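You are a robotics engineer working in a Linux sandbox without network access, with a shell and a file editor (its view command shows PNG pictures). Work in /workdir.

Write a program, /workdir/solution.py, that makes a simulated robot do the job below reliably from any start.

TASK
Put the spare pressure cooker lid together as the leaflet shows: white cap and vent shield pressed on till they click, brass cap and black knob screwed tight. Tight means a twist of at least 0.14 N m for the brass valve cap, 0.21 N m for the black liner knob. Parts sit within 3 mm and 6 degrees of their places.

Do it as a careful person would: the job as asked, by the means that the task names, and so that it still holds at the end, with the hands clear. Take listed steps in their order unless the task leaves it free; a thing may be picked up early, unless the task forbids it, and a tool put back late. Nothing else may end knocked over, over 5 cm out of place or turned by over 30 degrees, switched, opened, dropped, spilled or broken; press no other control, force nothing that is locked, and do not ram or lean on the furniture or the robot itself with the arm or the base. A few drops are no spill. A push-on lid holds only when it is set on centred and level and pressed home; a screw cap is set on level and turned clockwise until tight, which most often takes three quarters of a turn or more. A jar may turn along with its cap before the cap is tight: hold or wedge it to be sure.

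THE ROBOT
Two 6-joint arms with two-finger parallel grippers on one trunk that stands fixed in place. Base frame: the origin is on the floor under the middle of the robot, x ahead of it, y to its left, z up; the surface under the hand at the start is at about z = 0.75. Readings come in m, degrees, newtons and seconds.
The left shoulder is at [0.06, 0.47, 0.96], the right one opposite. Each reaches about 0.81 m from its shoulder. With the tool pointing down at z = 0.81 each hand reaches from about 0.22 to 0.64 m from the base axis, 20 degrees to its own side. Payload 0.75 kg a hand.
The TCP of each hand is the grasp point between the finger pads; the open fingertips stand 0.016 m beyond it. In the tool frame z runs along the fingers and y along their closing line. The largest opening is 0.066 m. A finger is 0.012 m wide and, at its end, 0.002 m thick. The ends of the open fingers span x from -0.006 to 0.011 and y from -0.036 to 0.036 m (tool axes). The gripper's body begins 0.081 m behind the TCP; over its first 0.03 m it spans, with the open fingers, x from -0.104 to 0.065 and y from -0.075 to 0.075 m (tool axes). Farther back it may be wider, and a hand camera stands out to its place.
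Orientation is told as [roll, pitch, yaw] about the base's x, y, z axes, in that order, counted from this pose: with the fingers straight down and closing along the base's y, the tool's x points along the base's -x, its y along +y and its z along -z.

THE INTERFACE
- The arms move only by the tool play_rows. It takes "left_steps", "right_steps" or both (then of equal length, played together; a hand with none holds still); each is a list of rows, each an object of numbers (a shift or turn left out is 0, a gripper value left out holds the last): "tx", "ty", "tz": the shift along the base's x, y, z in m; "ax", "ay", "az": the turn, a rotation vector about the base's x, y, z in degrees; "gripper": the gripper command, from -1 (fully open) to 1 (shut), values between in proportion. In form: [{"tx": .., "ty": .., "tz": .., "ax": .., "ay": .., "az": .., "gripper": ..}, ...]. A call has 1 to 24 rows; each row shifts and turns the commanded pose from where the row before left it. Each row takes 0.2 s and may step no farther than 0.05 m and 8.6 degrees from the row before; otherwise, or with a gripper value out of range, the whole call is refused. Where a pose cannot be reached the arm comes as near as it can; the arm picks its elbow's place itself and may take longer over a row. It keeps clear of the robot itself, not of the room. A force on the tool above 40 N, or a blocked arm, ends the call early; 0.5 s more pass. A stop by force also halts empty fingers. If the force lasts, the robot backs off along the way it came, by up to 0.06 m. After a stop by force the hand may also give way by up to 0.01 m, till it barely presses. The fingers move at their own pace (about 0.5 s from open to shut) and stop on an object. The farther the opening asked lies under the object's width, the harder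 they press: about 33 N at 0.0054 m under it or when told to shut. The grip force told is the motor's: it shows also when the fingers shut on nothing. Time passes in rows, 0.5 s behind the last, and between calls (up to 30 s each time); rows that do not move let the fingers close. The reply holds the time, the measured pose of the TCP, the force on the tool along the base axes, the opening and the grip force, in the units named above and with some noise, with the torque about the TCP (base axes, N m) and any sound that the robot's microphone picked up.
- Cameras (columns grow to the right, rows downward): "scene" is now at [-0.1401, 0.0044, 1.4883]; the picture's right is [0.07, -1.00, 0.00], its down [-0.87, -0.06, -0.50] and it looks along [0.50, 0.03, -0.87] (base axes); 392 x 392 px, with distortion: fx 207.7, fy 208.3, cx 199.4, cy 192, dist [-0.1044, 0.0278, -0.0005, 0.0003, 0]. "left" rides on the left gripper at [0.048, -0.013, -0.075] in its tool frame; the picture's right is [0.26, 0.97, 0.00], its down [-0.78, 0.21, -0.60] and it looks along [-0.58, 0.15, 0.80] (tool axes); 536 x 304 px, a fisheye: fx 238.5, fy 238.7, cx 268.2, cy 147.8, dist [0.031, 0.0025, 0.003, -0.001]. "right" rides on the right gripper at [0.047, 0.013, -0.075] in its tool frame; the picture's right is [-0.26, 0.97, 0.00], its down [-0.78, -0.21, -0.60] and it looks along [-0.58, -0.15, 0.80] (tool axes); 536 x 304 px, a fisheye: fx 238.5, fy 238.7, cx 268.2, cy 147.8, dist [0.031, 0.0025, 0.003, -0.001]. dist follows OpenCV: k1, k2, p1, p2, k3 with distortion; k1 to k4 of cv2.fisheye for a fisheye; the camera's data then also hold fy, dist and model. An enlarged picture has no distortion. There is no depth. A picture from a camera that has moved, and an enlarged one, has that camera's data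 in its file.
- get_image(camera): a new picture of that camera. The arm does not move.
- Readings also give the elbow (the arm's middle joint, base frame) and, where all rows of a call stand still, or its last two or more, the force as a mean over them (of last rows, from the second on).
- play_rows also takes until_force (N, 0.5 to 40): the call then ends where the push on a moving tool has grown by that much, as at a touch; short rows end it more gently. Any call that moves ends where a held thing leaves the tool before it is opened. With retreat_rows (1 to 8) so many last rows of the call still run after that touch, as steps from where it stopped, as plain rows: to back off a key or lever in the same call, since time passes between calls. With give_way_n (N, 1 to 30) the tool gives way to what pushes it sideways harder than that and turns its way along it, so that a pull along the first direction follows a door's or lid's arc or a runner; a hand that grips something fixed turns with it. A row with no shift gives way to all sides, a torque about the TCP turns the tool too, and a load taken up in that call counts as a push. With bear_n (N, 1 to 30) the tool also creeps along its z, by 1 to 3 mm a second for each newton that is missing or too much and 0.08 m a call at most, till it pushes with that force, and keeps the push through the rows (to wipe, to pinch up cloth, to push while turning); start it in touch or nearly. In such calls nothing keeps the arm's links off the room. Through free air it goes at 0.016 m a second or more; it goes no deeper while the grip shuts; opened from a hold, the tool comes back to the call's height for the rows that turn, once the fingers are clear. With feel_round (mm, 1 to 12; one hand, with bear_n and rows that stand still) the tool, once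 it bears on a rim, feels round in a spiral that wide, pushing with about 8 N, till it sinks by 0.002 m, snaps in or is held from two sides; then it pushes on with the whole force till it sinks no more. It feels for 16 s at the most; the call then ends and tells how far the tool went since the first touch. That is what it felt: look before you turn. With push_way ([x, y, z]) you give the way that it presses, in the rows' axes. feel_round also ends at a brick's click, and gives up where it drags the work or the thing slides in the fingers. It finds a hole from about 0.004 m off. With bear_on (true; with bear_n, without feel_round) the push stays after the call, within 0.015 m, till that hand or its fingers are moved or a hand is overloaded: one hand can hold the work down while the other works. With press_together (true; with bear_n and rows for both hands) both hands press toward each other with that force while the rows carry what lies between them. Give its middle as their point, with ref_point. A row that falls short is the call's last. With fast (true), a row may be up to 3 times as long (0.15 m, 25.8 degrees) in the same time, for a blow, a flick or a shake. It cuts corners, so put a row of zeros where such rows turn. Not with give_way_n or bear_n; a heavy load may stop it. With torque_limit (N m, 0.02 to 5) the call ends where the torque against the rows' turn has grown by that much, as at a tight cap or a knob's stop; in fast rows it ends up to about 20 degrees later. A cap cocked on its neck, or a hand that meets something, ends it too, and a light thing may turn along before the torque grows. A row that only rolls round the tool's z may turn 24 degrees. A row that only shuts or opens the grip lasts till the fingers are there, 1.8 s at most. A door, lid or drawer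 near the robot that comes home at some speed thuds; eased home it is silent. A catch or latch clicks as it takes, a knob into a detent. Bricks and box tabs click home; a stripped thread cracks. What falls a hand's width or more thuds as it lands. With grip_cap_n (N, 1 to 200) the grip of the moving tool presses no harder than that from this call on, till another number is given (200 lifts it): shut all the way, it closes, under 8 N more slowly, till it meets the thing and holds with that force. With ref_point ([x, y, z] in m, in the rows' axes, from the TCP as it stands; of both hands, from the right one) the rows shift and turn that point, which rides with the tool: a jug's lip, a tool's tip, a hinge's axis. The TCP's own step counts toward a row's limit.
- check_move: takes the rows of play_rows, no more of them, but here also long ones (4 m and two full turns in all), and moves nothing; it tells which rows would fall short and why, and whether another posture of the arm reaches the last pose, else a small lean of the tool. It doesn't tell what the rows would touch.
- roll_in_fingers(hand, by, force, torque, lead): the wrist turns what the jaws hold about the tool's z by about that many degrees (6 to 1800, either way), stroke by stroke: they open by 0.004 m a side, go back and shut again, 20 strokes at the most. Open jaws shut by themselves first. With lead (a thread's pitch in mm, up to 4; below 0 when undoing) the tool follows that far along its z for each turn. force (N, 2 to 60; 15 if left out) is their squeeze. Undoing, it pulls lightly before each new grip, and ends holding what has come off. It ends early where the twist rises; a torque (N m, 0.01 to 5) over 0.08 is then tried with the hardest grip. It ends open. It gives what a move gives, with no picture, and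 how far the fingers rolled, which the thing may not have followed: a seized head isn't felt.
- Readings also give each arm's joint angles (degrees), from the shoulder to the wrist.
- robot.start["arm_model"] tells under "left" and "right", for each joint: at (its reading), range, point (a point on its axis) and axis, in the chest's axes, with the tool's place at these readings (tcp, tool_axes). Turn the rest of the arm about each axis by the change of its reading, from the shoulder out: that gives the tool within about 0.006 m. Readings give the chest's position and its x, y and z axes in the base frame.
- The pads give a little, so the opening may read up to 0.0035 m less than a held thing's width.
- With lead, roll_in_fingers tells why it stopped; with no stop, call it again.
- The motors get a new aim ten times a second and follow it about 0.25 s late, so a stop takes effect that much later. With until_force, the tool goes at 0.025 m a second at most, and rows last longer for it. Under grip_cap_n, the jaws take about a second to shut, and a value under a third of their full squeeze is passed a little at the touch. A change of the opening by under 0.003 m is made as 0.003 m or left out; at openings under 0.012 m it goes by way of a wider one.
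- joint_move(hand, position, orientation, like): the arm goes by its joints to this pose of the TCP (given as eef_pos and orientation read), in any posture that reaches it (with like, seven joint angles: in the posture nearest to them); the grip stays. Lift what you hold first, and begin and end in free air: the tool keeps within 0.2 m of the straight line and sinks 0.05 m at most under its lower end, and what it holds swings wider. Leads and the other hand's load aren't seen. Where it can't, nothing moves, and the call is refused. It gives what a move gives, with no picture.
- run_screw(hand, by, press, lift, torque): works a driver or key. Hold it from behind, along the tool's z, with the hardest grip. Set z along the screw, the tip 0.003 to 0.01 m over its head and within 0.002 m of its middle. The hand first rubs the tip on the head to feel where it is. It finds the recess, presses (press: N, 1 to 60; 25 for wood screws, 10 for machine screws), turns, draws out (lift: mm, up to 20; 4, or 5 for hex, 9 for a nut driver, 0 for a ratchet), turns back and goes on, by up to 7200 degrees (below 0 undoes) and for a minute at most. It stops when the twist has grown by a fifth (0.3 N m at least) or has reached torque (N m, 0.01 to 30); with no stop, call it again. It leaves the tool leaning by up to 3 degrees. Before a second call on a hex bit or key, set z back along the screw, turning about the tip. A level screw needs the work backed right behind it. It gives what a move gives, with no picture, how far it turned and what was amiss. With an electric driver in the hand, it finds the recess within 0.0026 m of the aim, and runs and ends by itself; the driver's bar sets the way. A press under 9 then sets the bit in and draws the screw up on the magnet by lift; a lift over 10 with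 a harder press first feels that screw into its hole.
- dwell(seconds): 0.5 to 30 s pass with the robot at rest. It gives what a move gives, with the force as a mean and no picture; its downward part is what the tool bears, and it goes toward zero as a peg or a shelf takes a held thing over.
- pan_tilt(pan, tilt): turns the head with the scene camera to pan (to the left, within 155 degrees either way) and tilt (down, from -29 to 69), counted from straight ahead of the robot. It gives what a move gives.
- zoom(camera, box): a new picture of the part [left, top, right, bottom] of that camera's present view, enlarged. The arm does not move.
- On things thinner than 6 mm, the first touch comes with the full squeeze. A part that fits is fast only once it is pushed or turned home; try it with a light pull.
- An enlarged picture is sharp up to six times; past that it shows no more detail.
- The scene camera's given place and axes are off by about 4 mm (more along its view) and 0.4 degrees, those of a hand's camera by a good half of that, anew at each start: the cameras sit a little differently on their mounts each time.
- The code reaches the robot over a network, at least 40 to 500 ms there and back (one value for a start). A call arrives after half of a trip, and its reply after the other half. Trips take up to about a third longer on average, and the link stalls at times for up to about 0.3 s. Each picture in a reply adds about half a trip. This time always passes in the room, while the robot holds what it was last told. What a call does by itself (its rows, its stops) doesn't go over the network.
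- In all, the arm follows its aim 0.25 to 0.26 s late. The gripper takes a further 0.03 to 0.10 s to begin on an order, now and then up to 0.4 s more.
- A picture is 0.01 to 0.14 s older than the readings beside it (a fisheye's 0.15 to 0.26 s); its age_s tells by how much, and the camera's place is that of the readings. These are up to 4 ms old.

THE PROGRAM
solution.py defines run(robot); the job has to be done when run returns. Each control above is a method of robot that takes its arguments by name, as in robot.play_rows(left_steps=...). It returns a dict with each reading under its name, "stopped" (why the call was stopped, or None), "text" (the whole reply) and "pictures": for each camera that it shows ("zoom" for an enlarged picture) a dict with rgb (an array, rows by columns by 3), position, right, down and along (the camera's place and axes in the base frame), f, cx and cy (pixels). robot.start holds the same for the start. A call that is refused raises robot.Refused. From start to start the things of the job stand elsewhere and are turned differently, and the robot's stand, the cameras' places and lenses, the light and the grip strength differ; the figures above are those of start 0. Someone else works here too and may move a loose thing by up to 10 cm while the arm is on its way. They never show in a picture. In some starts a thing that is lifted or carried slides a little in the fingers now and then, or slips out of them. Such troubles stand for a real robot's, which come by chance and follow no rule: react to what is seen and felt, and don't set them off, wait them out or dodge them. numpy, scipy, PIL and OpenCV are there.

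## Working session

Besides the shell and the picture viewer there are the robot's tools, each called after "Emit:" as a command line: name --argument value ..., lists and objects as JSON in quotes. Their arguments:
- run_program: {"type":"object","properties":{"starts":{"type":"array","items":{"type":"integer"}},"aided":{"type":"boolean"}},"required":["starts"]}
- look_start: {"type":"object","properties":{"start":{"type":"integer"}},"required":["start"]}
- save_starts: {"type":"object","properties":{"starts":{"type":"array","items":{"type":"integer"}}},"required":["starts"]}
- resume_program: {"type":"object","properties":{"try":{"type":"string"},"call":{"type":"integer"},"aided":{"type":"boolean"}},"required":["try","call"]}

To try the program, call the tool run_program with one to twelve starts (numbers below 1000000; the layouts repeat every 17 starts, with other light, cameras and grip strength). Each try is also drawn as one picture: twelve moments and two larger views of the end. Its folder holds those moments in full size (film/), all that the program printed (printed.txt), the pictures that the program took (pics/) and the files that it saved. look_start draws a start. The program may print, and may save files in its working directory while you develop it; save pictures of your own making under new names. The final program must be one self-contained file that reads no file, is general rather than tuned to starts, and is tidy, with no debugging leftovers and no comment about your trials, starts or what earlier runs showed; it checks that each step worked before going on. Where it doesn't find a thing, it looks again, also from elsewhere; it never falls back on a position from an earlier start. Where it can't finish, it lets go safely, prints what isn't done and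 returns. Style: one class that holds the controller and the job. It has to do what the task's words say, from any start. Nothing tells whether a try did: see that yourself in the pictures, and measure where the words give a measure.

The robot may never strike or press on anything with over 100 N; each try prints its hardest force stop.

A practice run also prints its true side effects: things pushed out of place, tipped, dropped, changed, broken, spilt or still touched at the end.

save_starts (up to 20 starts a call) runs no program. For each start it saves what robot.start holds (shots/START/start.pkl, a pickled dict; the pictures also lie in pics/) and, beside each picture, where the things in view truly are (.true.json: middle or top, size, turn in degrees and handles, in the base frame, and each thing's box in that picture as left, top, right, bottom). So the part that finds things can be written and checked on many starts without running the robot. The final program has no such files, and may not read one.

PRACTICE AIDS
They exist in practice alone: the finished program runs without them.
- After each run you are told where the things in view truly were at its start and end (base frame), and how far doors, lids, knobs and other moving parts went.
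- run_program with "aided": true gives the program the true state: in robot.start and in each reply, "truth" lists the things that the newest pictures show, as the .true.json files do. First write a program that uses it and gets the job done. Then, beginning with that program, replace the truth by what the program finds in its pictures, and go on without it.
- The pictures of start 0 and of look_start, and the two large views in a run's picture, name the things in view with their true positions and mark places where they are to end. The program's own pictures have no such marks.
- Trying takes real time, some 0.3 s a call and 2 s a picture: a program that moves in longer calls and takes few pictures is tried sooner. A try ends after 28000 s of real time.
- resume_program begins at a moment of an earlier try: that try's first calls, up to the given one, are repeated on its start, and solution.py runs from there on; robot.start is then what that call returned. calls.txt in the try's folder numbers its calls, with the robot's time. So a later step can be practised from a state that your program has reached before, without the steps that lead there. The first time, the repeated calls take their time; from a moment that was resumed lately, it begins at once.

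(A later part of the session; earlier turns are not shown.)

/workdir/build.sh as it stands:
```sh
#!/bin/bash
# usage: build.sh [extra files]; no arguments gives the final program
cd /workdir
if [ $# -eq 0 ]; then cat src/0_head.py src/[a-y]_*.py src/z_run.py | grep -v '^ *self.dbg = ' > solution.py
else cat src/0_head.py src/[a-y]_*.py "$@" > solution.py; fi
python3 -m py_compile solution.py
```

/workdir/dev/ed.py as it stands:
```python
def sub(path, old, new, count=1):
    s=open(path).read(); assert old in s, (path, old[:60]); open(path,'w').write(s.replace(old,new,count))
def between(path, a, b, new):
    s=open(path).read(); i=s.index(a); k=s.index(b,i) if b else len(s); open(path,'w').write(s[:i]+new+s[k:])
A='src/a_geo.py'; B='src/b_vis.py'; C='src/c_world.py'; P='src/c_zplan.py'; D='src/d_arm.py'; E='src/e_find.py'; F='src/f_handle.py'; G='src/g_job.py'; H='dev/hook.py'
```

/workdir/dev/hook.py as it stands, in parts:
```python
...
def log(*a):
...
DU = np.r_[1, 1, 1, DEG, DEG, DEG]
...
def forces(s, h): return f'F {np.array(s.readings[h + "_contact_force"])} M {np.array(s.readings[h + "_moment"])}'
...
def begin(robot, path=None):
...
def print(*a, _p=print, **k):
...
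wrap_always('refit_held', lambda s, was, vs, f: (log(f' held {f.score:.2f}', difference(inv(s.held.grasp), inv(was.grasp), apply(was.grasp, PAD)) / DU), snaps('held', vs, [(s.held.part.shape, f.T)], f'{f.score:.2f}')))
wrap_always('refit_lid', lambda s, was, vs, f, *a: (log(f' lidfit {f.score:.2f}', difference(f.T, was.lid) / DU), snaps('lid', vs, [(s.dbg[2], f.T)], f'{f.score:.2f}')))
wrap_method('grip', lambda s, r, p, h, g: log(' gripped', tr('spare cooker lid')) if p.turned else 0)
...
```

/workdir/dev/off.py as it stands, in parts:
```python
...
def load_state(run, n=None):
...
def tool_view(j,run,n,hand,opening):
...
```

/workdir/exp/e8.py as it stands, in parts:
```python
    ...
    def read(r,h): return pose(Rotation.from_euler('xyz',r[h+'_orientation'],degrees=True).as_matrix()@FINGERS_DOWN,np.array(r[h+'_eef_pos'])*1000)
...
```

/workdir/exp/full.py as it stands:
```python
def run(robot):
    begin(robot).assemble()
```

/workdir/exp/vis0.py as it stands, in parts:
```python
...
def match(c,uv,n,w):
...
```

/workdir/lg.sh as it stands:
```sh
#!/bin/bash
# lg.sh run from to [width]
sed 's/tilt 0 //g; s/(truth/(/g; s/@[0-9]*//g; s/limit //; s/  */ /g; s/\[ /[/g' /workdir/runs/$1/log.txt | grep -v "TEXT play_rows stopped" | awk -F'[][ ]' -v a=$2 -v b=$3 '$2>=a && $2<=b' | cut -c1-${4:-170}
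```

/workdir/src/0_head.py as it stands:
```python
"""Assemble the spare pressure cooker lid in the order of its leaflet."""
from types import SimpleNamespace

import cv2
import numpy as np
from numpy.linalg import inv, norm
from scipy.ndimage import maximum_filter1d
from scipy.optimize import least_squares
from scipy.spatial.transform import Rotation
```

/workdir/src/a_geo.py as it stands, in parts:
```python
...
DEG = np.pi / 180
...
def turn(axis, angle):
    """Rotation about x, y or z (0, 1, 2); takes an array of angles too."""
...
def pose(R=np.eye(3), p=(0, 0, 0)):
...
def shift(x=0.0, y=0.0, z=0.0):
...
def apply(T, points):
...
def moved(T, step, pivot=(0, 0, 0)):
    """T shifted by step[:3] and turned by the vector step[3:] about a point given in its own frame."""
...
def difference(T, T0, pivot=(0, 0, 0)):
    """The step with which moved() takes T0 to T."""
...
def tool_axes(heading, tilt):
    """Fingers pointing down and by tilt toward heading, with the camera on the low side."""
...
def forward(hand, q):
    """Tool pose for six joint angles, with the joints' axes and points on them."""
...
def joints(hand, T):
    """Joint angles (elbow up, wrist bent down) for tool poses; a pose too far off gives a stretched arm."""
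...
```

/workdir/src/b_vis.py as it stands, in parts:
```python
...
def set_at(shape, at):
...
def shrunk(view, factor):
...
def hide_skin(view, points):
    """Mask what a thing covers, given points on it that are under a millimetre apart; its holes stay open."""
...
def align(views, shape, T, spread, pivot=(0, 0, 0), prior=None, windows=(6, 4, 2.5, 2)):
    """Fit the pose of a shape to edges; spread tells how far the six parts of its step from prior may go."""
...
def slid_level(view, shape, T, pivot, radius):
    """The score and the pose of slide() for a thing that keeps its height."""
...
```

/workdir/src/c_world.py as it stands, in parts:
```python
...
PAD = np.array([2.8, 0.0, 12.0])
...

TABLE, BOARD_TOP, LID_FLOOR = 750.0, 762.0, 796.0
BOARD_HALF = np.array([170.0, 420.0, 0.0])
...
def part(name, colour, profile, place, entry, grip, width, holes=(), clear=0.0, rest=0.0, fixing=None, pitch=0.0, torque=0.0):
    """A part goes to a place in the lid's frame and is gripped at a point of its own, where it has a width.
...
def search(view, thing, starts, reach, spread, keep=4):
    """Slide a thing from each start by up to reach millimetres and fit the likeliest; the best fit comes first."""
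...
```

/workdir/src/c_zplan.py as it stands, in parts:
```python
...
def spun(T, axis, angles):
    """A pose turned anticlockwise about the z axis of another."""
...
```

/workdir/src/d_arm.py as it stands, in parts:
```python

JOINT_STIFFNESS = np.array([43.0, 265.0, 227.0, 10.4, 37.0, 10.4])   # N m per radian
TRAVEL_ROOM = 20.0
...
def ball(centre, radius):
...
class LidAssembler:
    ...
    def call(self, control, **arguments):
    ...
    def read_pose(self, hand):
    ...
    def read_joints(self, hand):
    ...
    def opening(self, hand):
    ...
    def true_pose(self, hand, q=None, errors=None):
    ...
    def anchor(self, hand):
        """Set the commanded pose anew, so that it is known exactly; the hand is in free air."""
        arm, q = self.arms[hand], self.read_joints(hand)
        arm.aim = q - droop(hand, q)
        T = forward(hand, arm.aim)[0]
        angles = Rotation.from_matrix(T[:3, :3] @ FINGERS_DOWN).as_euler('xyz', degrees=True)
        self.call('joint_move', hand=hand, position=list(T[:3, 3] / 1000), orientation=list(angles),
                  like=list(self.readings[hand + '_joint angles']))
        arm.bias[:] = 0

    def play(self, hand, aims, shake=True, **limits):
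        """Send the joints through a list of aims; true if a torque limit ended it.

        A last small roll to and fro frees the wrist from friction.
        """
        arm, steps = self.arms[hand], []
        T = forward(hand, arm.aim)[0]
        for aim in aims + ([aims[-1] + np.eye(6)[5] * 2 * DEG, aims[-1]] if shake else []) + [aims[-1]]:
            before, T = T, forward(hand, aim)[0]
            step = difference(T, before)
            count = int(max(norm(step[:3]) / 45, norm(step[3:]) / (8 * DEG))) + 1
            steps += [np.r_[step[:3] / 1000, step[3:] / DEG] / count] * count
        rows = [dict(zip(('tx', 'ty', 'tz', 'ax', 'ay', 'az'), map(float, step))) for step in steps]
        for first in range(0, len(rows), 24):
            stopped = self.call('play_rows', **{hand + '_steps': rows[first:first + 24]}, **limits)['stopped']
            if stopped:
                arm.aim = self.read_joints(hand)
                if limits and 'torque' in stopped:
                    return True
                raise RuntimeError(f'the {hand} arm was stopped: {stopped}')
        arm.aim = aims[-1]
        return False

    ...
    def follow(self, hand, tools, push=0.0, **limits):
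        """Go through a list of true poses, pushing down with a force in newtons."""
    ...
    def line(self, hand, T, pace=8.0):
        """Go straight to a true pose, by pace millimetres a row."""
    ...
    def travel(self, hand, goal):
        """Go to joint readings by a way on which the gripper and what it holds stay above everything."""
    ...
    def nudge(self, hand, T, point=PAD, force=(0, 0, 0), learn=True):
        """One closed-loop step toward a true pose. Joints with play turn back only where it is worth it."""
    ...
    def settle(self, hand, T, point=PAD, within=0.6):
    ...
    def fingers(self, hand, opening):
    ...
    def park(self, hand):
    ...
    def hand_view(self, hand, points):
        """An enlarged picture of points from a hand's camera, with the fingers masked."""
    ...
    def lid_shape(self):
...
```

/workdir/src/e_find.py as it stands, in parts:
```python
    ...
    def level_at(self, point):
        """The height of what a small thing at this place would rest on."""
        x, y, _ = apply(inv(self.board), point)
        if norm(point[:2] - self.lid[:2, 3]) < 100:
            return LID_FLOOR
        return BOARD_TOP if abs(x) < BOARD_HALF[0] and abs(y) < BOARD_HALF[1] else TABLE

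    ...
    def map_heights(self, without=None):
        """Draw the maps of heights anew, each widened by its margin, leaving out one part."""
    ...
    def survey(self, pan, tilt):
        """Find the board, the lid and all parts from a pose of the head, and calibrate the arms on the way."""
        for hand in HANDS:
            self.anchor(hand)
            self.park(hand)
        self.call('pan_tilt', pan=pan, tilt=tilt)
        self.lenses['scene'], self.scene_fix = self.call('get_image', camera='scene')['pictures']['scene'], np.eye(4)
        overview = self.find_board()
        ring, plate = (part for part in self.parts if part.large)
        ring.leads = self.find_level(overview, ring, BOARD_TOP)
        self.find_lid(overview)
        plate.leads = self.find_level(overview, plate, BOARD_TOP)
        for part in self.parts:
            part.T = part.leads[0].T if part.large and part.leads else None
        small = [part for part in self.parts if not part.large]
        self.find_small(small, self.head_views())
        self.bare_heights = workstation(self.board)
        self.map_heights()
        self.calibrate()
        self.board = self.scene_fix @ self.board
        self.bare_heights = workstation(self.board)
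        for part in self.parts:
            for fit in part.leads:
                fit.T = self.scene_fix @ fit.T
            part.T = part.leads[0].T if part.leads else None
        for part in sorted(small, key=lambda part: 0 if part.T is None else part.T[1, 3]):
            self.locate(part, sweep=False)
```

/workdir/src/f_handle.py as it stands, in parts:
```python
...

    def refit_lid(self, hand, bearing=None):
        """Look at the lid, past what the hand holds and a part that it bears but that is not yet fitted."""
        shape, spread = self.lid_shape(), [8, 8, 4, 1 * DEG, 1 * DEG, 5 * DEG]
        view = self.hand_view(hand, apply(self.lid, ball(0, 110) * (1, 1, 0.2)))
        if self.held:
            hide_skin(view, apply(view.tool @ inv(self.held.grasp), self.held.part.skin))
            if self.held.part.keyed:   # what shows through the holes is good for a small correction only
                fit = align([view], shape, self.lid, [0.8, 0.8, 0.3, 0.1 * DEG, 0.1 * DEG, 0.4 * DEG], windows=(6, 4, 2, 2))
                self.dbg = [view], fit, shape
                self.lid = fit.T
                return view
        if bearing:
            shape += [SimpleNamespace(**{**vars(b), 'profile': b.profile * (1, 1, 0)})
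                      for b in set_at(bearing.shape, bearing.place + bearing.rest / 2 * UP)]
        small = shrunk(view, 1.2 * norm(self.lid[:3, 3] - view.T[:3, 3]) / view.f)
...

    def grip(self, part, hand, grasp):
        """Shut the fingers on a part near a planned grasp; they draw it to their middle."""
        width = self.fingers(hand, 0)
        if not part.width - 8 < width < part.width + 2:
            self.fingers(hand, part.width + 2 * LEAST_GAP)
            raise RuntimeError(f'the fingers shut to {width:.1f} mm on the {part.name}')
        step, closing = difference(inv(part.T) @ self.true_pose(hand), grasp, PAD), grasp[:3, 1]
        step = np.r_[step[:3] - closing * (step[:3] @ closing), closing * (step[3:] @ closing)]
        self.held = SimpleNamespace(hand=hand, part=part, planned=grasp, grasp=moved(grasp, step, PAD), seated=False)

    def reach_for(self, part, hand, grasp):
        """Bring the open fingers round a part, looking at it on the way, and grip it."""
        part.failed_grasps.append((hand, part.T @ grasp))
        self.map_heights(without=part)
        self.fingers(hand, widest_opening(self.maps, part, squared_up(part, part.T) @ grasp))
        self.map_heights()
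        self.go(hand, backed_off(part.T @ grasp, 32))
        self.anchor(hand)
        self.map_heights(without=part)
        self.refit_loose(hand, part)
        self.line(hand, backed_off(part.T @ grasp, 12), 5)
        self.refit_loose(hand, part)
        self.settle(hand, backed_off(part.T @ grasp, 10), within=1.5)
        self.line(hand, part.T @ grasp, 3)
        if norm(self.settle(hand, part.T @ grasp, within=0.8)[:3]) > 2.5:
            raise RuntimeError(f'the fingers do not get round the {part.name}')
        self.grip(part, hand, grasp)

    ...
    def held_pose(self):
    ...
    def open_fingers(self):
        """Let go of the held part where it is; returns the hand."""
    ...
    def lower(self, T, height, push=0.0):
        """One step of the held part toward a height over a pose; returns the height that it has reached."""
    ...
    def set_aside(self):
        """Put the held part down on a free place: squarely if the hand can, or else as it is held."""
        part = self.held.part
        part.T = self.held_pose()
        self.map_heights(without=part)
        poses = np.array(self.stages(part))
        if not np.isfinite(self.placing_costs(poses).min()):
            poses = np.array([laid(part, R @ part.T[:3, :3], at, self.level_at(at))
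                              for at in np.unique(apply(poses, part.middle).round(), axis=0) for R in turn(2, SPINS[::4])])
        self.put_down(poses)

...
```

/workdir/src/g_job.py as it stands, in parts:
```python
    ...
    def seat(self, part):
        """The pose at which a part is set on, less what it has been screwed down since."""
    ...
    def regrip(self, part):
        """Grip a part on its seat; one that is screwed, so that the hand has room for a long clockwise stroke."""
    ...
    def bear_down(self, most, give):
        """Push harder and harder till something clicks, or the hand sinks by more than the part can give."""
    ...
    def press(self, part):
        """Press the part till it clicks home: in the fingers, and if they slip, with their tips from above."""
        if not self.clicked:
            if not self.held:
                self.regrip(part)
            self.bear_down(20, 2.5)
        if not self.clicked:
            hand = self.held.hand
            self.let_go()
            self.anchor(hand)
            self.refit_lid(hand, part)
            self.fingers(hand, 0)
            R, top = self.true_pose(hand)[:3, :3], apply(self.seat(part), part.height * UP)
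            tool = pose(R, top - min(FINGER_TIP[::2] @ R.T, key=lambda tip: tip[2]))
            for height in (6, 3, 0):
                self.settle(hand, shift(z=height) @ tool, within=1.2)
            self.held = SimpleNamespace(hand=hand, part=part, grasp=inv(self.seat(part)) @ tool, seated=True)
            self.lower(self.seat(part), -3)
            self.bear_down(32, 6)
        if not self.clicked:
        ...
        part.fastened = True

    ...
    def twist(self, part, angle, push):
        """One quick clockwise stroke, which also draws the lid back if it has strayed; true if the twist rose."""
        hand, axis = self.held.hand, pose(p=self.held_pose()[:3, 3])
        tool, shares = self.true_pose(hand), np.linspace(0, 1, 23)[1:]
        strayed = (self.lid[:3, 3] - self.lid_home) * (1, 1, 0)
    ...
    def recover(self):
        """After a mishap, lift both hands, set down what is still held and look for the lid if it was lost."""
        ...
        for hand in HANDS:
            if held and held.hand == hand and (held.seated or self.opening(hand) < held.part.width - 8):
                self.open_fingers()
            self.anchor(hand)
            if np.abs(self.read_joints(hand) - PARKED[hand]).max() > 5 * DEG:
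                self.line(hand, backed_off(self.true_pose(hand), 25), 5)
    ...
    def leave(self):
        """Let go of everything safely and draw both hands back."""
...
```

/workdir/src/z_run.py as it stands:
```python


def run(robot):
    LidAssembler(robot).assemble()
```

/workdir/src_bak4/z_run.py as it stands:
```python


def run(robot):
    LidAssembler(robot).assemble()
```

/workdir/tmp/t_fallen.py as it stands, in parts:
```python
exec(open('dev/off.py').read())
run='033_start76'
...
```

View /workdir/tmp/m.png

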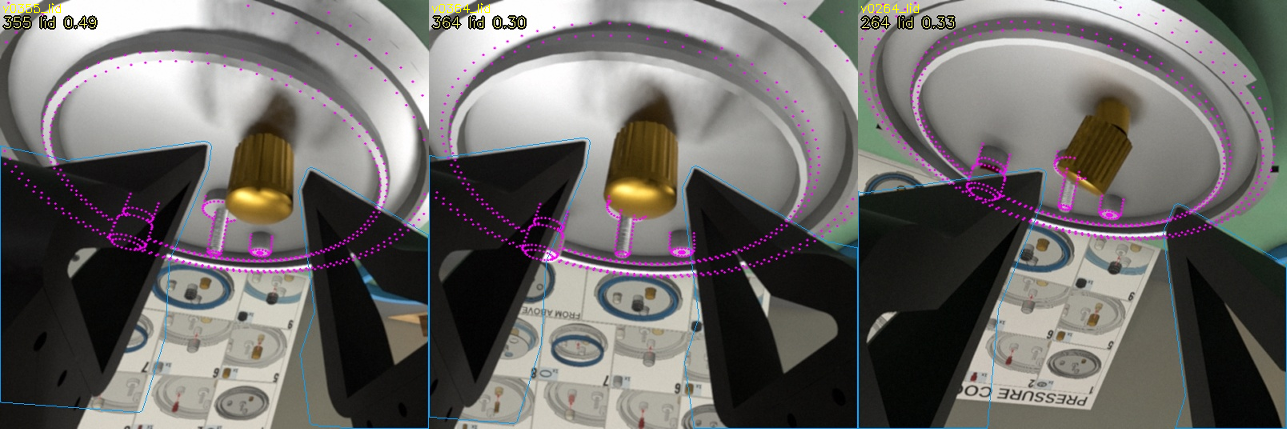

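```bash
cd /workdir; grep -n "TWIST\|TIGHTEN\|gripped" runs/035_start89/log.txt | sed 's/  */ /g; s/tilt 0 //g; s/truth//g' | sed -n 8,32p | cut -c1-220
cat > exp/stop.py <<'EOF'
def run(robot):
    j = begin(robot)
    h = 'left'
    j.anchor(h); j.anchor('right'); j.park('right')
    T = pose(tool_axes(-40 * DEG, 30 * DEG), (500, 80, 920))
    j.travel(h, joints(h, T))
    for k in range(3):
        j.anchor(h)
        j.settle(h, T)
        a = j.read_pose(h); print('aim-read', (difference(forward(h, j.arms[h].aim)[0], a) / DU).round(1))
        st = j.follow(h, [T @ pose(turn(2, x * DEG)) for x in range(2, 40, 2)], torque_limit=0.02)
        b = j.read_pose(h); print('stopped', st, (difference(b, a) / DU).round(1))
        j.call('play_rows', left_steps=[{}] * 5)
        c = j.read_pose(h); print('after zero rows', (difference(c, b) / DU).round(1))
        j.nudge(h, j.true_pose(h), learn=False)
        d = j.read_pose(h); print('after relax', (difference(d, c) / DU).round(1))
        j.anchor(h)
        e = j.read_pose(h); print('after anchor', (difference(e, d) / DU).round(1))
EOF
./build.sh dev/hook.py exp/stop.py
```

```text
150:[284 599s] gripped ( [583. 79. 798.] yaw -94.0 @284)
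151:[285 607s] TWIST 117 False push 4 total 485 F [-15.4 8.1 6.2] M [ 0.01 -0.27 0.12] q [-32. 55. 48. -24. 69. 78.] ( [530. 84. 819.] yaw -61.0 @285) ( [582. 80. 797.] yaw -94.0 @285)
157:[293 621s] gripped ( [582. 79. 798.] yaw -94.0 @293)
158:[294 629s] TWIST 117 False push 4 total 603 F [-14.5 6.1 4.1] M [-0.08 -0.09 0.09] q [-33. 53. 51. -24. 66. 74.] ( [528. 84. 819.] yaw -176.0 @294) ( [580. 79. 797.] yaw -96.0 @294)
164:[308 654s] gripped ( [574. 84. 797.] yaw -101.0 @308)
167:[309 663s] TWIST 117 True push 9 total 718 F [ 9.2 -4.8 5.3] M [ 0.18 0.03 -0.04] q [-33. 51. 56. -23. 65. 73.] ( [513. 100. 818.] yaw 84.0 @309) ( [561. 79. 797.] yaw -114.0 @309)
177:[326 693s] gripped ( [561. 80. 797.] yaw -114.0 @326)
178:[336 707s] TIGHTEN False [-0.07 -0.09 -0.09 -0.07 -0.08 -0.07 -0.1 -0.05 -0.12 -0.09] ( [560. 80. 797.] yaw -115.0 @336)
184:[343 718s] gripped ( [560. 80. 797.] yaw -115.0 @343)
185:[344 726s] TWIST 117 False push 9 total 835 F [-14. 9.7 7.3] M [-0.1 -0.23 0.07] q [-38. 56. 43. -5. 79. 78.] ( [513. 102. 818.] yaw -82.0 @344) ( [560. 80. 797.] yaw -115.0 @344)
191:[353 742s] gripped ( [560. 80. 797.] yaw -115.0 @353)
192:[354 748s] TWIST 117 False push 9 total 953 F [-10. 5.1 3.9] M [-0.07 -0.3 0.03] q [-38. 54. 48. -4. 73. 48.] ( [513. 102. 817.] yaw 168.0 @354) ( [560. 80. 797.] yaw -115.0 @354)
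198:[361 761s] gripped ( [560. 80. 798.] yaw -115.0 @361)
199:[362 768s] TWIST 117 False push 9 total 1071 F [-15.5 10.7 7.3] M [-0.13 -0.24 0.11] q [-38. 56. 43. -5. 79. 83.] ( [513. 102. 817.] yaw 48.0 @362) ( [560. 80. 797.] yaw -115.0 @362)
205:[370 783s] gripped ( [560. 80. 798.] yaw -115.0 @370)
208:[371 787s] TWIST 117 True push 9 total 1119 F [-7.3 5.9 0.4] M [-0.12 -0.2 -0.15] q [-39. 53. 50. -0. 72. -10.] ( [513. 102. 816.] yaw 19.0 @371) ( [560. 80. 797.] yaw -115.0 @371)
214:[380 801s] gripped ( [560. 80. 797.] yaw -115.0 @380)
215:[385 808s] TIGHTEN True [ 0.03 -0.04 -0.06 0.13 0.28] ( [560. 80. 797.] yaw -115.0 @385)
221:[392 820s] gripped ( [560. 80. 797.] yaw -115.0 @392)
222:[402 834s] TIGHTEN True [ 0.22 0.18 0.05 -0.02 -0.09 0.01 0.19 0.1 0.04 -0.09] ( [559. 80. 797.] yaw -116.0 @402)
410:[714 1458s] TWIST 40 False push 5 total 40 F [-12.1 4.5 4.3] M [-0.11 -0.07 0.12] q [-30. 56. 43. -28. 68. 73.] ( [559. 80. 842.] yaw 160.0 @714) ( [559. 80. 797.] yaw -116.0 @714)
419:[728 1484s] gripped ( [559. 80. 797.] yaw -116.0 @728)
420:[729 1491s] TWIST 117 False push 4 total 158 F [-17.8 9.3 5.8] M [-0.06 -0.17 0.11] q [-30. 58. 39. -27. 71. 72.] ( [559. 80. 841.] yaw 42.0 @729) ( [559. 80. 797.] yaw -116.0 @729)
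426:[736 1504s] gripped ( [558. 81. 797.] yaw -116.0 @736)
427:[737 1511s] TWIST 112 False push 4 total 272 F [-14.2 7.6 5.4] M [-0.23 -0.2 0.13] q [-30. 55. 46. -27. 65. 69.] ( [558. 81. 841.] yaw -73.0 @737) ( [558. 81. 797.] yaw -116.0 @737)
```

Emit:
run_program --starts '[0]' --aided true

```text
start 0: the program ran to its end; ended at 63 s after 28 calls; force stops 0; side effects: none; picture: runs/036_start0/film.png
truly, at the start (base frame, m): red float middle [0.37, 0.121, 0.762], turned -53.0 degrees; safety valve plunger middle [0.347, -0.219, 0.763], turned -154.0 degrees; blue sealing ring middle [0.603, 0.408, 0.772], turned 79.0 degrees; aluminum liner plate middle [0.648, -0.308, 0.771], turned -8.0 degrees; white float cap middle [0.395, 0.038, 0.769], turned 148.0 degrees; brass valve cap middle [0.456, -0.164, 0.776], turned 66.0 degrees; vent shield middle [0.347, -0.237, 0.762], turned 35.0 degrees; black liner knob middle [0.366, -0.382, 0.76], turned -46.0 degrees; spare cooker lid middle [0.538, 0.03, 0.797], turned -90.0 degrees; green prep board middle [0.563, 0.03, 0.762], turned -90.0 degrees
truly, at the end (base frame, m): red float middle [0.37, 0.121, 0.762], turned -53.0 degrees; safety valve plunger middle [0.347, -0.219, 0.763], turned -154.0 degrees; blue sealing ring middle [0.603, 0.408, 0.772], turned 79.0 degrees; aluminum liner plate middle [0.648, -0.308, 0.771], turned -8.0 degrees; white float cap middle [0.395, 0.038, 0.769], turned 148.0 degrees; brass valve cap middle [0.456, -0.164, 0.776], turned 66.0 degrees; vent shield middle [0.347, -0.237, 0.762], turned 35.0 degrees; black liner knob middle [0.366, -0.382, 0.76], turned -46.0 degrees; spare cooker lid middle [0.538, 0.03, 0.797], turned -90.0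 degrees; green prep board middle [0.563, 0.03, 0.762], turned -90.0 degrees; cooker lid leaflet middle [0.838, 0.03, 0.883], turned -90.0 degrees
aim-read [ 3.4 -2.1  9.7 -1.2 -0.7  0.8]
stopped False [ -1.4   0.3   1.4  14.1 -12.1 -32.2]
after zero rows [ 0.  -0.1  0.5 -0.1 -0.   0. ]
after relax [-0.7  0.5  0.2  0.2  0.2  0.1]
after anchor [ 0.2 -0.2 -0.5 -0.2 -0.1  0. ]
aim-read [ 1.1 -2.1 22.1 -1.6 -1.8  0. ]
stopped False [ -0.8   0.4  -2.6  14.9 -12.1 -33.5]
after zero rows [-0.1  0.  -0.2 -0.  -0.   0.1]
after relax [ 0.1  0.1 -0.2  0.2 -0.2 -0.4]
after anchor [-1.   0.8 -0.7  0.3  0.3 -0. ]
aim-read [ 2.3 -3.2  9.4 -0.9 -0.8 -0.1]
stopped False [ -0.6   1.1   1.3  14.7 -12.6 -32.8]
after zero rows [ 0.1 -0.2  0.5 -0.1 -0.1  0. ]
after relax [0.  0.1 0.4 0.  0.  0. ]
after anchor [ 0.1 -0.2 -0.5 -0.2 -0.2 -0. ]
```

```bash
cd /workdir; ./lg.sh 035_start89 294 327 150
cat > exp/stop.py <<'EOF'
def run(robot):
    j = begin(robot)
    h = 'left'
    j.anchor(h); j.anchor('right'); j.park('right')
    T = pose(tool_axes(-40 * DEG, 30 * DEG), (450, 240, 880))
    j.travel(h, joints(h, T))
    j.fingers(h, 20)
    for k in range(4):
        j.anchor(h)
        j.line(h, shift(z=-85) @ T, 4)
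        for z in range(-88, -125, -3):
            e = j.nudge(h, shift(z=z) @ T, learn=False)
            if e[2] < -7: break
        a = j.true_pose(h); print('aim-read', z, (difference(forward(h, j.arms[h].aim)[0], j.read_pose(h)) / DU).round(1), forces(j, h))
        st = j.follow(h, spun(a, pose(p=apply(a, PAD)), -np.arange(1, 23) * 0.7 * DEG), 5, torque_limit=0.03)
        b = j.true_pose(h); print('stopped', st, (difference(b, a) / DU).round(1), forces(j, h))
        j.call('play_rows', left_steps=[{}] * 5)
        c = j.true_pose(h); print('after zero rows', (difference(c, b) / DU).round(1), forces(j, h))
        if k % 2: j.anchor(h)
        j.nudge(h, j.true_pose(h), learn=False)
        d = j.true_pose(h); print('after relax', k % 2, (difference(d, c) / DU).round(1), forces(j, h))
        j.line(h, shift(z=-70) @ T, 4)
        e = j.true_pose(h); print('off', (difference(e, shift(z=-70) @ T) / DU).round(1))
EOF
./build.sh dev/hook.py exp/stop.py
```

```text
[294 629s] TWIST 117 False push 4 total 603 F [-14.5 6.1 4.1] M [-0.08 -0.09 0.09] q [-33. 53. 51. -24. 66. 74.] ( [528. 84. 819.] yaw -176.0 ) ( [580
[295 630s] lower to 0.0 push 0 -> 0.1 [-0.1 -0.1 0.1 0. 0.1 -0. ] F [-5.4 3.5 1.5] M [-0.13 0.07 -0.01]
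[296 632s] fingers 43.0 -> 43.4 F 0.0
[299 638s] lidfit 0.43 [-1.43 -0.86 -0.18 -0.38 -0.67 -21.44]
[307 652s] settle 8x [1.34 2.49 0.44 0.08 0.14 0.24]
[308 654s] fingers 0.0 -> 24.2 F 24.3
[308 654s] gripped ( [574. 84. 797.] yaw -101.0 )
[309 663s] STOPPED play_rows stopped in row 22 (left hand): the torque grew by the amount asked; the commanded pose is now the measured one
[309 663s] TWIST 117 True push 9 total 718 F [9.2 -4.8 5.3] M [0.18 0.03 -0.04] q [-33. 51. 56. -23. 65. 73.] ( [513. 100. 818.] yaw 84.0 ) ( [561. 79
[310 664s] lower to 0.0 push 0 -> 0.2 [0.1 0.1 0.2 -0.1 -0.4 -0.3] F [1.1 -2.5 -1.5] M [0.06 0.01 -0.08]
[311 666s] fingers 43.0 -> 42.7 F 0.0
[313 668s] lidfit 0.36 [-24.8 3.94 0.64 0.62 -0.53 -5.29]
[314 671s] fingers 43.0 -> 42.7 F 0.2
[318 679s] loose 0.67 [0.73 -8.36 0.56 -0.18 0.12 -0.03]
[320 682s] loose 0.68 [-0.19 0.07 0.11 0.09 0.14 0.02]
[321 684s] settle 1x [0.21 0.53 0.2 -0.02 -0.02 0.38]
[325 691s] settle 3x [0.19 -0.38 0.38 -0.13 -0.26 -0.33]
[326 693s] fingers 0.0 -> 25.9 F 25.0
[326 693s] gripped ( [561. 80. 797.] yaw -114.0 )
```

Emit:
run_program --starts '[0]' --aided true

```text
start 0: the program ran to its end; ended at 139 s after 64 calls; force stops 0; side effects: none; picture: runs/037_start0/film.png
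truly, at the start (base frame, m): red float middle [0.37, 0.121, 0.762], turned -53.0 degrees; safety valve plunger middle [0.347, -0.219, 0.763], turned -154.0 degrees; blue sealing ring middle [0.603, 0.408, 0.772], turned 79.0 degrees; aluminum liner plate middle [0.648, -0.308, 0.771], turned -8.0 degrees; white float cap middle [0.395, 0.038, 0.769], turned 148.0 degrees; brass valve cap middle [0.456, -0.164, 0.776], turned 66.0 degrees; vent shield middle [0.347, -0.237, 0.762], turned 35.0 degrees; black liner knob middle [0.366, -0.382, 0.76], turned -46.0 degrees; spare cooker lid middle [0.538, 0.03, 0.797], turned -90.0 degrees; green prep board middle [0.563, 0.03, 0.762], turned -90.0 degrees
truly, at the end (base frame, m): red float middle [0.37, 0.121, 0.762], turned -53.0 degrees; safety valve plunger middle [0.347, -0.219, 0.763], turned -154.0 degrees; blue sealing ring middle [0.603, 0.408, 0.772], turned 79.0 degrees; aluminum liner plate middle [0.648, -0.308, 0.771], turned -9.0 degrees; white float cap middle [0.395, 0.038, 0.769], turned 148.0 degrees; brass valve cap middle [0.456, -0.164, 0.776], turned 66.0 degrees; vent shield middle [0.347, -0.237, 0.762], turned 35.0 degrees; black liner knob middle [0.366, -0.382, 0.76], turned -46.0 degrees; spare cooker lid middle [0.538, 0.03, 0.797], turned -90.0 degrees; green prep board middle [0.563, 0.03, 0.762], turned -90.0 degrees; cooker lid leaflet middle [0.838, 0.03, 0.883], turned -90.0 degrees
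aim-read -109 [ 0.6  1.2 -5.3  0.2  0.2  0.1] F [-11.    7.3  18.5] M [ 0.    0.07 -0.12]
stopped False [ -1.3  -1.    0.3   0.2  -0.1 -16.1] F [-4.7  0.1  6.8] M [ 0.11 -0.18  0.06]
after zero rows [ 0.1 -0.  -0.1 -0.   0.1 -0. ] F [-4.2  1.4  6.4] M [ 0.07 -0.11  0.05]
after relax 0 [1.4 0.  0.3 0.2 0.1 0.2] F [-5.2  2.5  2.9] M [-0.03  0.02  0.05]
off [ 0.2 -1.8  1.4  0.2 -0.3 -0.6]
aim-read -109 [-0.8  2.9 -5.5  0.4  0.4  0.2] F [-4.8  4.3 14. ] M [-0.01  0.14 -0.11]
stopped False [ -0.7  -0.6   0.2   0.3  -0.2 -15.6] F [-4.5  1.5  4.2] M [ 0.01 -0.13  0.2 ]
after zero rows [ 0.1 -0.   0.   0.1  0.1 -0. ] F [-5.3  1.3  5.9] M [ 0.05 -0.06  0.18]
after relax 1 [ 1.   0.7 -0.   0.3  0.  -0. ] F [-5.1  1.   2. ] M [ 0.03 -0.07  0.11]
off [-0.3  0.6 -0.3  0.1  0.   0.1]
aim-read -109 [ 1.7 -1.  -3.   0.3 -0.2 -0. ] F [-10.9   8.2  16.6] M [-0.13  0.41 -0.14]
stopped False [ -0.5  -0.3   0.3   0.3   0.  -15.8] F [-3.9  0.3  5.4] M [-0.02 -0.11  0.21]
after zero rows [ 0.1 -0.   0.   0.   0.  -0. ] F [-4.9  0.3  4.5] M [ 0.03 -0.09  0.22]
after relax 0 [0.5 0.4 0.1 0.1 0.1 0. ] F [-5.4  2.   3.3] M [ 0.05 -0.2   0.15]
off [ 0.7 -0.8  0.1 -0.2  0.  -0. ]
aim-read -109 [ 1.6 -1.  -2.9  0.3  0.   0. ] F [-8.6  6.7 16.9] M [-0.08  0.4  -0.26]
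stopped False [  1.1   0.2   0.7   0.2  -0.3 -16. ] F [-2.9  0.2  5.3] M [ 0.14 -0.13  0.06]
after zero rows [ 0.   0.  -0.1  0.  -0.   0.1] F [-2.1 -0.1  7.1] M [ 0.13 -0.1   0.03]
after relax 1 [0.3 0.1 0.1 0.2 0.3 0.3] F [-3.4  1.6  2.7] M [ 0.06  0.   -0.03]
off [-0.1 -0.6  0.8  0.2 -0.  -0.3]
```

```bash
cd /workdir; rm -rf src_bak5; cp -r src src_bak5; python3 - <<'EOF'
exec(open('dev/ed.py').read())
sub(D,'''JOINT_STIFFNESS = np.array([43.0, 265.0, 227.0, 10.4, 37.0, 10.4])   # N m per radian''','''JOINT_STIFFNESS = np.array([43.0, 265.0, 227.0, 14.0, 52.0, 10.4])   # N m per radian, as it shows in a push''')
sub(D,'''"""Set the commanded pose anew, so that it is known exactly; the hand is in free air."""''','''"""Set the commanded pose anew, so that it is known exactly and the hand rests where it is."""''')
sub(D,'''                arm.aim = self.read_joints(hand)
''','''                self.anchor(hand)
''')
sub(E,'''        if norm(point[:2] - self.lid[:2, 3]) < 100:
            return LID_FLOOR
''','''        if norm(point[:2] - self.lid[:2, 3]) < 100:
            return PLATE_TOP if any(part.keyed and part.fitted for part in self.parts) else LID_FLOOR
''')
sub(C,'''TABLE, BOARD_TOP, LID_FLOOR = 750.0, 762.0, 796.0''','''TABLE, BOARD_TOP, LID_FLOOR, PLATE_TOP = 750.0, 762.0, 796.0, 809.0''')
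between(F,'    def refit_lid(','    def grip(','''    def refit_lid(self, hand, bearing=None, pinned=False):
        """Look at the lid, past what the hand holds and a part that it bears but that is not yet fitted.

        If the hand has just let go of that part, the lid is pinned there and can only have turned about it.
        """
        shape, pivot = self.lid_shape(), bearing.place if pinned else np.zeros(3)
        spread = [3 if pinned else 8] * 2 + [4, 1 * DEG, 1 * DEG, 5 * DEG]
        view = self.hand_view(hand, apply(self.lid, ball(0, 110) * (1, 1, 0.2)))
        if self.held:
            hide_skin(view, apply(view.tool @ inv(self.held.grasp), self.held.part.skin))
            if self.held.part.keyed:   # what shows through the holes is good for a small correction only
                fit = align([view], shape, self.lid, [0.8, 0.8, 0.3, 0.1 * DEG, 0.1 * DEG, 0.4 * DEG], windows=(6, 4, 2, 2))
                self.dbg = [view], fit, shape
                self.lid = fit.T
                return view
        if bearing:
            shape += [SimpleNamespace(**{**vars(b), 'profile': b.profile * (1, 1, pinned)})
                      for b in set_at(bearing.shape, apply(inv(self.lid), self.seat(bearing)[:3, 3]))]
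        small = shrunk(view, 1.2 * norm(self.lid[:3, 3] - view.T[:3, 3]) / view.f)
        starts = [self.lid, align([small], shape, self.lid, spread, pivot, windows=(8, 5, 3)).T,
                  slid_level(small, shape, self.lid, pivot, 6 if pinned else 10)[1]]
        fit = max((align([view], shape, T, spread, pivot, self.lid, (5, 3, 2, 2)) for T in starts), key=lambda fit: fit.score)
        if fit.score < 0.48:   # it slides and turns easily
            starts = [slid_level(small, shape, T, pivot, 6 if pinned else 40)
                      for T in spun(self.lid, self.lid @ pose(p=pivot), np.arange(-40, 41, 4) * DEG)]
            starts = [align([small], shape, T, spread, pivot, windows=(8, 5, 3)).T
                      for _, T in sorted(starts, key=lambda start: -start[0])[:4]]
            fits = [fit] + [align([view], shape, T, spread, pivot, windows=(5, 3, 2, 2)) for T in starts]
            fit = max(fits, key=lambda fit: fit.score - 0.05 * min(abs(difference(fit.T, self.lid)[5]) / (10 * DEG), 1))
        self.dbg = [view], fit, shape
        self.lid_lost = fit.score < 0.35
        if self.lid_lost:
            raise RuntimeError('the lid is not where it was')
        self.lid = fit.T
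        return view

''')
sub(F,'''if norm(self.settle(hand, part.T @ grasp, within=0.8)[:3]) > 2.5:''','''if norm(self.settle(hand, part.T @ grasp, within=0.8)[:3] * (1, 1, 0.6)) > 2.5:''')
sub(G,'''        self.anchor(hand)
        self.refit_lid(hand, part)
        self.map_heights(without=part)''','''        self.anchor(hand)
        self.refit_lid(hand, part, pinned=True)
        self.map_heights(without=part)''')
sub(G,'''            self.refit_lid(hand, part)
            return self.regrip(part)''','''            self.refit_lid(hand, part, pinned=True)
            return self.regrip(part)''')
sub(G,'''        T = self.held_pose()
        for push in range(4, most + 1, 2):
            if self.clicked or self.lower(T, 0, push) < -give:
                return
''','''        start = T = self.held_pose()
        for push in range(4, most + 1, 2):
            if self.clicked or self.lower(T, 0, push) < -give:
                return
            T = pose(p=np.clip(start[:3, 3] - self.held_pose()[:3, 3], -1, 1) * (0.8, 0.8, 0)) @ T   # keeps the push straight
''')
sub(G,'self.bear_down(20, 2.5)','self.bear_down(24, 2.5)')
sub(G,'self.bear_down(32, 6)','self.bear_down(30, 6)')
sub(G,'''np.linspace(0, 1, 23)[1:]''','''np.linspace(0, 1, int(angle / (5.4 * DEG)) + 2)[1:]''')
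sub(G,'''        if self.held:
            self.twist(''','''        if self.held:
            self.lower(self.held_pose(), 0, 5)
            self.twist(''')
sub(G,'''            if held and held.hand == hand and (held.seated or self.opening(hand) < held.part.width - 8):
                self.open_fingers()
            self.anchor(hand)
''','''            self.anchor(hand)
            if held and held.hand == hand and (held.seated or self.opening(hand) < held.part.width - 8):
                self.open_fingers()
''')
sub(H,"lambda s, was, vs, f, *a: (log(f' lidfit","lambda s, was, vs, f, *a, **k: (log(f' lidfit")
EOF
./build.sh dev/hook.py exp/full.py
cat > tmp/t_pin.py <<'EOF'
exec(open('dev/off.py').read())
import re
for run,st,calls in (('035_start89',230,(290,299,313)),('035_start100',227,(355,364))):
    j=load_state(run,st); part=j.parts[3]
    lines=open(f'runs/{run}/log.txt').read().splitlines()
    # rebuild the lid's pose from the logged steps
    fs=sorted(int(f.split('state')[-1][:-4]) for f in glob.glob(f'runs/{run}/state*.pkl')); s0=max(f for f in fs if f<=st)
    for l in lines:
        m=re.match(r'\[(\d+) ',l)
        if not m or int(m[1])<=s0: continue
        n=int(m[1])
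        if 'TWIST' in l: part.turned=float(re.search(r'total (-?\d+)',l)[1])*DEG
        if ' lidfit' in l:
            if n in calls:
                keep=j.lid; v=tool_view(j,run,n,'left',43.2); j.hand_view=lambda *a: v; j.held=None; _S.job=None
                _S.f=sys.stdout
                t=time.time()
                try: j.refit_lid('left',part,pinned=True)
                except RuntimeError as e: print(e)
                print(run,n,'was',l[:70], 'cap moved',(apply(j.lid,part.place)-apply(keep,part.place)).round(1), round(time.time()-t,1))
                j.lid=keep
            step=np.array([float(x) for x in re.search(r'lidfit \S+ \[([^]]*)\]',l)[1].split()])*DU
            j.lid=moved(j.lid,step)
        if n>max(calls): break
EOF
ls runs/035_start89/state*; grep lidfit runs/035_start89/log.txt | sed -n 10,22p; cd tmp; sed -i "s#'runs/#'/workdir/runs/#g; s#open('dev/#open('/workdir/dev/#" t_pin.py; python3 t_pin.py
```

```text
runs/035_start89/state115.pkl
runs/035_start89/state157.pkl
runs/035_start89/state197.pkl
runs/035_start89/state406.pkl
runs/035_start89/state563.pkl
runs/035_start89/state605.pkl
runs/035_start89/state686.pkl
runs/035_start89/state74.pkl
runs/035_start89/state922.pkl
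[219 458s]  lidfit 0.56 [-0.06 -0.29  0.06 -0.03 -0.03 -0.04]
[223 463s]  lidfit 0.57 [-0.19  0.1   0.16  0.   -0.02  0.06]
[263 553s]  lidfit 0.45 [ 0.54  1.65 -0.57  0.18  0.05 -0.27]
[273 575s]  lidfit 0.49 [-1.04 -0.57  1.1   0.37  0.93 -1.57]
[281 594s]  lidfit 0.50 [-2.99 -0.71  0.28  0.29 -0.51 -1.06]
[290 616s]  lidfit 0.50 [ 0.64  0.57 -0.93 -0.39  0.51 -0.38]
[299 638s]  lidfit 0.43 [ -1.43  -0.86  -0.18  -0.38  -0.67 -21.44]
[313 668s]  lidfit 0.36 [-24.8    3.94   0.64   0.62  -0.53  -5.29]
[341 714s]  lidfit 0.57 [ 1.93 -3.79  0.17  0.04  0.57  5.38]
[350 737s]  lidfit 0.68 [ 1.62  0.48  0.02 -0.19  0.37 -1.32]
[359 757s]  lidfit 0.55 [-1.16 -0.45  0.07  0.16 -0.39  1.35]
[368 779s]  lidfit 0.61 [-0.19  0.45 -0.11 -0.06  0.04 -0.02]
[376 794s]  lidfit 0.62 [-0.41  0.28  0.06  0.06  0.09 -0.11]
  lidfit 0.52 [-1.26  0.15 -0.96 -0.11  0.17 -1.07]
 PRINT 035_start89 290 was [290 616s]  lidfit 0.50 [ 0.64  0.57 -0.93 -0.39  0.51 -0.38] cap moved [-1.2  1.1 -0.8] 0.3
035_start89 290 was [290 616s]  lidfit 0.50 [ 0.64  0.57 -0.93 -0.39  0.51 -0.38] cap moved [-1.2  1.1 -0.8] 0.3
  lidfit 0.46 [-2.33 -0.36  0.3  -0.37  0.02 -1.94]
 PRINT 035_start89 299 was [299 638s]  lidfit 0.43 [ -1.43  -0.86  -0.18  -0.38  -0.67 -21.44] cap moved [-2.2  1.4  0.3] 0.9
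035_start89 299 was [299 638s]  lidfit 0.43 [ -1.43  -0.86  -0.18  -0.38  -0.67 -21.44] cap moved [-2.2  1.4  0.3] 0.9
  lidfit 0.20 [-16.97 -13.16  -1.38   2.18   1.13 -24.81]
 PRINT the lid is not where it was
the lid is not where it was
 PRINT 035_start89 313 was [313 668s]  lidfit 0.36 [-24.8    3.94   0.64   0.62  -0.53  -5.29] cap moved [0. 0. 0.] 0.9
035_start89 313 was [313 668s]  lidfit 0.36 [-24.8    3.94   0.64   0.62  -0.53  -5.29] cap moved [0. 0. 0.] 0.9Traceback (most recent call last):
  File "/workdir/tmp/t_pin.py", line 4, in <module>
    j=load_state(run,st); part=j.parts[3]
  File "<string>", line 9, in load_state
  File "solution", line 457, in leaflet_parts
TypeError: 'types.SimpleNamespace' object is not callable
```

```bash
cd /workdir/tmp; sed -i 's/part=j.parts\[3\]/pp=j.parts[3]/; s/part\.turned/pp.turned/; s/,part,pinned/,pp,pinned/; s/part\.place/pp.place/g' t_pin.py; python3 t_pin.py | grep -v PRINT | tail -4; cd ..; cat > exp/knob.py <<'EOF'
def run(robot):
    j = begin(robot, '/workdir/runs/035_start100/state672.pkl')
    knob = j.parts[7]
    knob.T = j.seat(knob)
    j.recover()
    j.fit(knob)
    j.leave()
EOF
grep -n "^72[0-9] " runs/035_start100/calls.txt; cat exp/*.py | grep -n "begin(robot," | head -3
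```

```text
  lidfit 0.52 [-3.32 -0.89 -0.07  0.14 -0.42 -2.08]
035_start100 355 was [355 661s]  lidfit 0.49 [-1.12 -0.6  -0.17 -0.06  0.01 -1.25] cap moved [-3.2  1.  -0.4] 0.9
  lidfit 0.47 [-4.95 -0.01  0.26 -0.06 -0.4  -2.52]
035_start100 364 was [364 679s]  lidfit 0.30 [-9.42  0.32  0.78 -0.05 -1.02 -3.79] cap moved [-4.8  2.3 -0.1] 0.8
720:720 1257.9 s play_rows
721:721 1259.5 s play_rows
722:722 1264.9 s play_rows
723:723 1267.1 s play_rows
724:724 1267.9 s joint_move
725:725 1268.1 s zoom
726:726 1269.0 s joint_move
727:727 1271.3 s play_rows
728:728 1272.1 s joint_move
729:729 1272.2 s zoom
57:    j=begin(robot,'/workdir/runs/019_start51/state159.pkl')
69:    j=begin(robot,'/workdir/runs/020_start51/state269.pkl')
108:    j=begin(robot,'/workdir/runs/020_start51/state231.pkl')
```

```bash
cd /workdir; ./build.sh dev/hook.py exp/knob.py
```

```text
(no output)
```

Emit:
resume_program --try "035_start100" --call 725 --aided true

```text
start 100: the program ran to its end; ended at 1858 s after 308 calls; force stops 0; side effects: none; picture: runs/038_start100/film.png
truly, at the start (base frame, m): red float middle [0.374, -0.076, 0.762], turned 112.0 degrees; safety valve plunger middle [0.352, 0.006, 0.763], turned -178.0 degrees; blue sealing ring middle [0.608, 0.349, 0.772], turned -175.0 degrees; aluminum liner plate middle [0.576, -0.344, 0.771], turned 36.0 degrees; white float cap middle [0.453, 0.289, 0.769], turned 69.0 degrees; brass valve cap middle [0.36, -0.264, 0.763], turned -84.0 degrees; vent shield middle [0.427, -0.191, 0.774], turned -31.0 degrees; black liner knob middle [0.354, -0.187, 0.76], turned 62.0 degrees; spare cooker lid middle [0.538, 0.03, 0.797], turned -90.0 degrees; green prep board middle [0.563, 0.03, 0.762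], turned -90.0 degrees
truly, at the end (base frame, m): red float middle [0.542, -0.01, 0.811], turned 158.0 degrees; safety valve plunger middle [0.467, 0.046, 0.811], turned 140.0 degrees; blue sealing ring middle [0.518, 0.039, 0.808], turned 119.0 degrees; aluminum liner plate middle [0.519, 0.039, 0.815], turned -97.0 degrees; white float cap middle [0.542, -0.01, 0.823], turned -29.0 degrees; brass valve cap middle [0.467, 0.046, 0.816], turned 86.0 degrees; vent shield middle [0.556, 0.079, 0.811], turned 41.0 degrees; black liner knob middle [0.518, 0.04, 0.834], turned 11.0 degrees; tray divider middle [0.373, 0.791, 0.788], turned -90.0 degrees; tray divider middle [0.338, 0.791, 0.788], turned -90.0 degrees
```

```bash
cd /workdir; ./lg.sh 038_start100 672 770 150 | head -40; ./build.sh dev/hook.py exp/full.py
```

```text
[672 1268s] RECOVER
[677 1276s] inspect black knob False ( [524. 70. 825.] tilt 90 yaw 133.0 )
[688 1283s] leads [('black knob', [(0.63, array([524., 63., 825.])), (0.18, array([395., 417., 766.]))])]
[693 1296s] board [565.5 19.3 761.8] lean 0.0 az 2 yaw -0.1
[693 1296s] inspect black knob True [527.4 62.4 825. ] lean 90.6 ( [524. 70. 825.] tilt 90 yaw 133.0 )
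[693 1296s] PLAN black knob left stage pitch 85 q pick [-38. 53. 49. -9. 64. -77.] put [-51. 25. 116. -6. 43. -47.] [259.5 180. 766. ] lean 90.0 az -0
[694 1299s] fingers 48.0 -> 47.9 F 0.0
[698 1307s] loose 0.57 [2.49 1.72 -0.23 0.51 -0.55 0.07]
[700 1309s] loose 0.54 [-0.06 -0.09 0.11 0.04 -0.04 -0.12]
[700 1309s] settle 0x [0.37 -1.27 -1.13 -0.05 -0.23 0.17]
[705 1317s] settle 4x [0.26 -0.23 0.08 -0.05 -0.1 -0.07]
[706 1318s] fingers 0.0 -> 30.7 F 26.0
[708 1320s] held 0.50 [0.72 0.08 -0.18 -0.02 0.12 0.15]
[712 1328s] held 0.48 [-0.03 -0.02 0.04 -0.01 -0.01 0.11]
[716 1334s] settle 3x [0.04 -0.33 -0.3 -0.18 0.11 -0.18]
[717 1336s] lower to 0.0 push 0 -> 0.7 [-0.4 0.4 0.7 0.1 -0.2 -0. ] F [0.6 -2.4 5.8] M [0.06 0.15 0.07]
[718 1337s] lower to -2.0 push 0 -> 0.6 [-0. 0.3 0.6 -0.1 -0.2 0.2] F [0.5 0.3 14.4] M [0.11 0.2 0.03]
[719 1338s] fingers 48.0 -> 47.9 F 0.0
[719 1338s] released ( [263. 184. 766.] tilt 90 yaw 91.0 )
[726 1357s] board [565.5 19.3 761.8] lean 0.0 az 2 yaw -0.1
[726 1357s] inspect black knob True [270.9 181.7 766.7] lean 89.6 ( [263. 184. 766.] tilt 90 yaw 91.0 )
[726 1357s] PLAN black knob left last pitch 55 q pick [-41. 39. 98. -23. 72. -28.] put [-54. 46. 77. 75. 37. -101.] [527.3 27.8 830.7] lean 0.7 az 174
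[727 1360s] fingers 48.0 -> 47.9 F 0.1
[730 1365s] loose 0.67 [-1.2 -0.84 -0.47 -0. 0.29 -0.01]
[732 1368s] loose 0.63 [-0.16 -0.16 0.17 -0. 0.07 -0.07]
[732 1368s] settle 0x [0.13 -0.81 -1.29 -0.09 0.02 -0.03]
[735 1372s] settle 2x [-0.12 -0.24 0.18 -0.06 0.35 0.17]
[736 1374s] fingers 0.0 -> 30.7 F 25.8
[738 1376s] held 0.60 [-0.05 0.07 -0.24 0.09 0.02 -0.14]
[742 1384s] held 0.60 [-0.23 0.01 0.31 -0.07 -0.25 0.1 ]
[743 1384s] lidfit 0.52 [-1.91 -1.12 1.8 0.02 0.32 0.71]
[746 1389s] settle 3x [-0.13 0.96 -0.05 0.16 0.53 -0.46]
[747 1389s] held 0.58 [-0.02 0.01 0.03 0.01 -0.02 -0.02]
[748 1389s] lidfit 0.53 [-0.21 0.24 -0.21 -0. 0.05 -0.04]
[750 1393s] settle 2x [-0.19 -0.03 0.21 -0.33 -0.16 -0.34]
[751 1394s] lower to 1.6 push 0 -> 4.0 [1.2 -0.2 4. -0.3 0. 0.5] F [0.9 -1.2 2.4] M [-0.02 0.08 0.02]
[752 1396s] lower to -0.9 push 0 -> 0.9 [0.4 0.1 0.9 -0.1 0.1 0.3] F [-2.8 2.5 3. ] M [-0.15 0.04 -0.16]
[753 1397s] lower to -3.4 push 0 -> 0.9 [0.5 -0. 0.9 -0.2 -0.1 0.2] F [-3.6 2.4 6.6] M [0. 0.07 0.09]
[754 1398s] lower to 0.0 push 5 -> -0.0 [-0.1 0.2 -0. -0.1 0.8 0.1] F [0.7 -2.2 8.6] M [0.3 -0.27 0.1 ]
[755 1400s] TWIST 7 False push 5 total 7 F [4.3 -6.7 2.4] M [0.22 -0.11 0.16] q [-53. 43. 81. 78. 32. -99.] ( [520. 33. 842.] yaw 23.0 ) ( [520. 33. 7
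```

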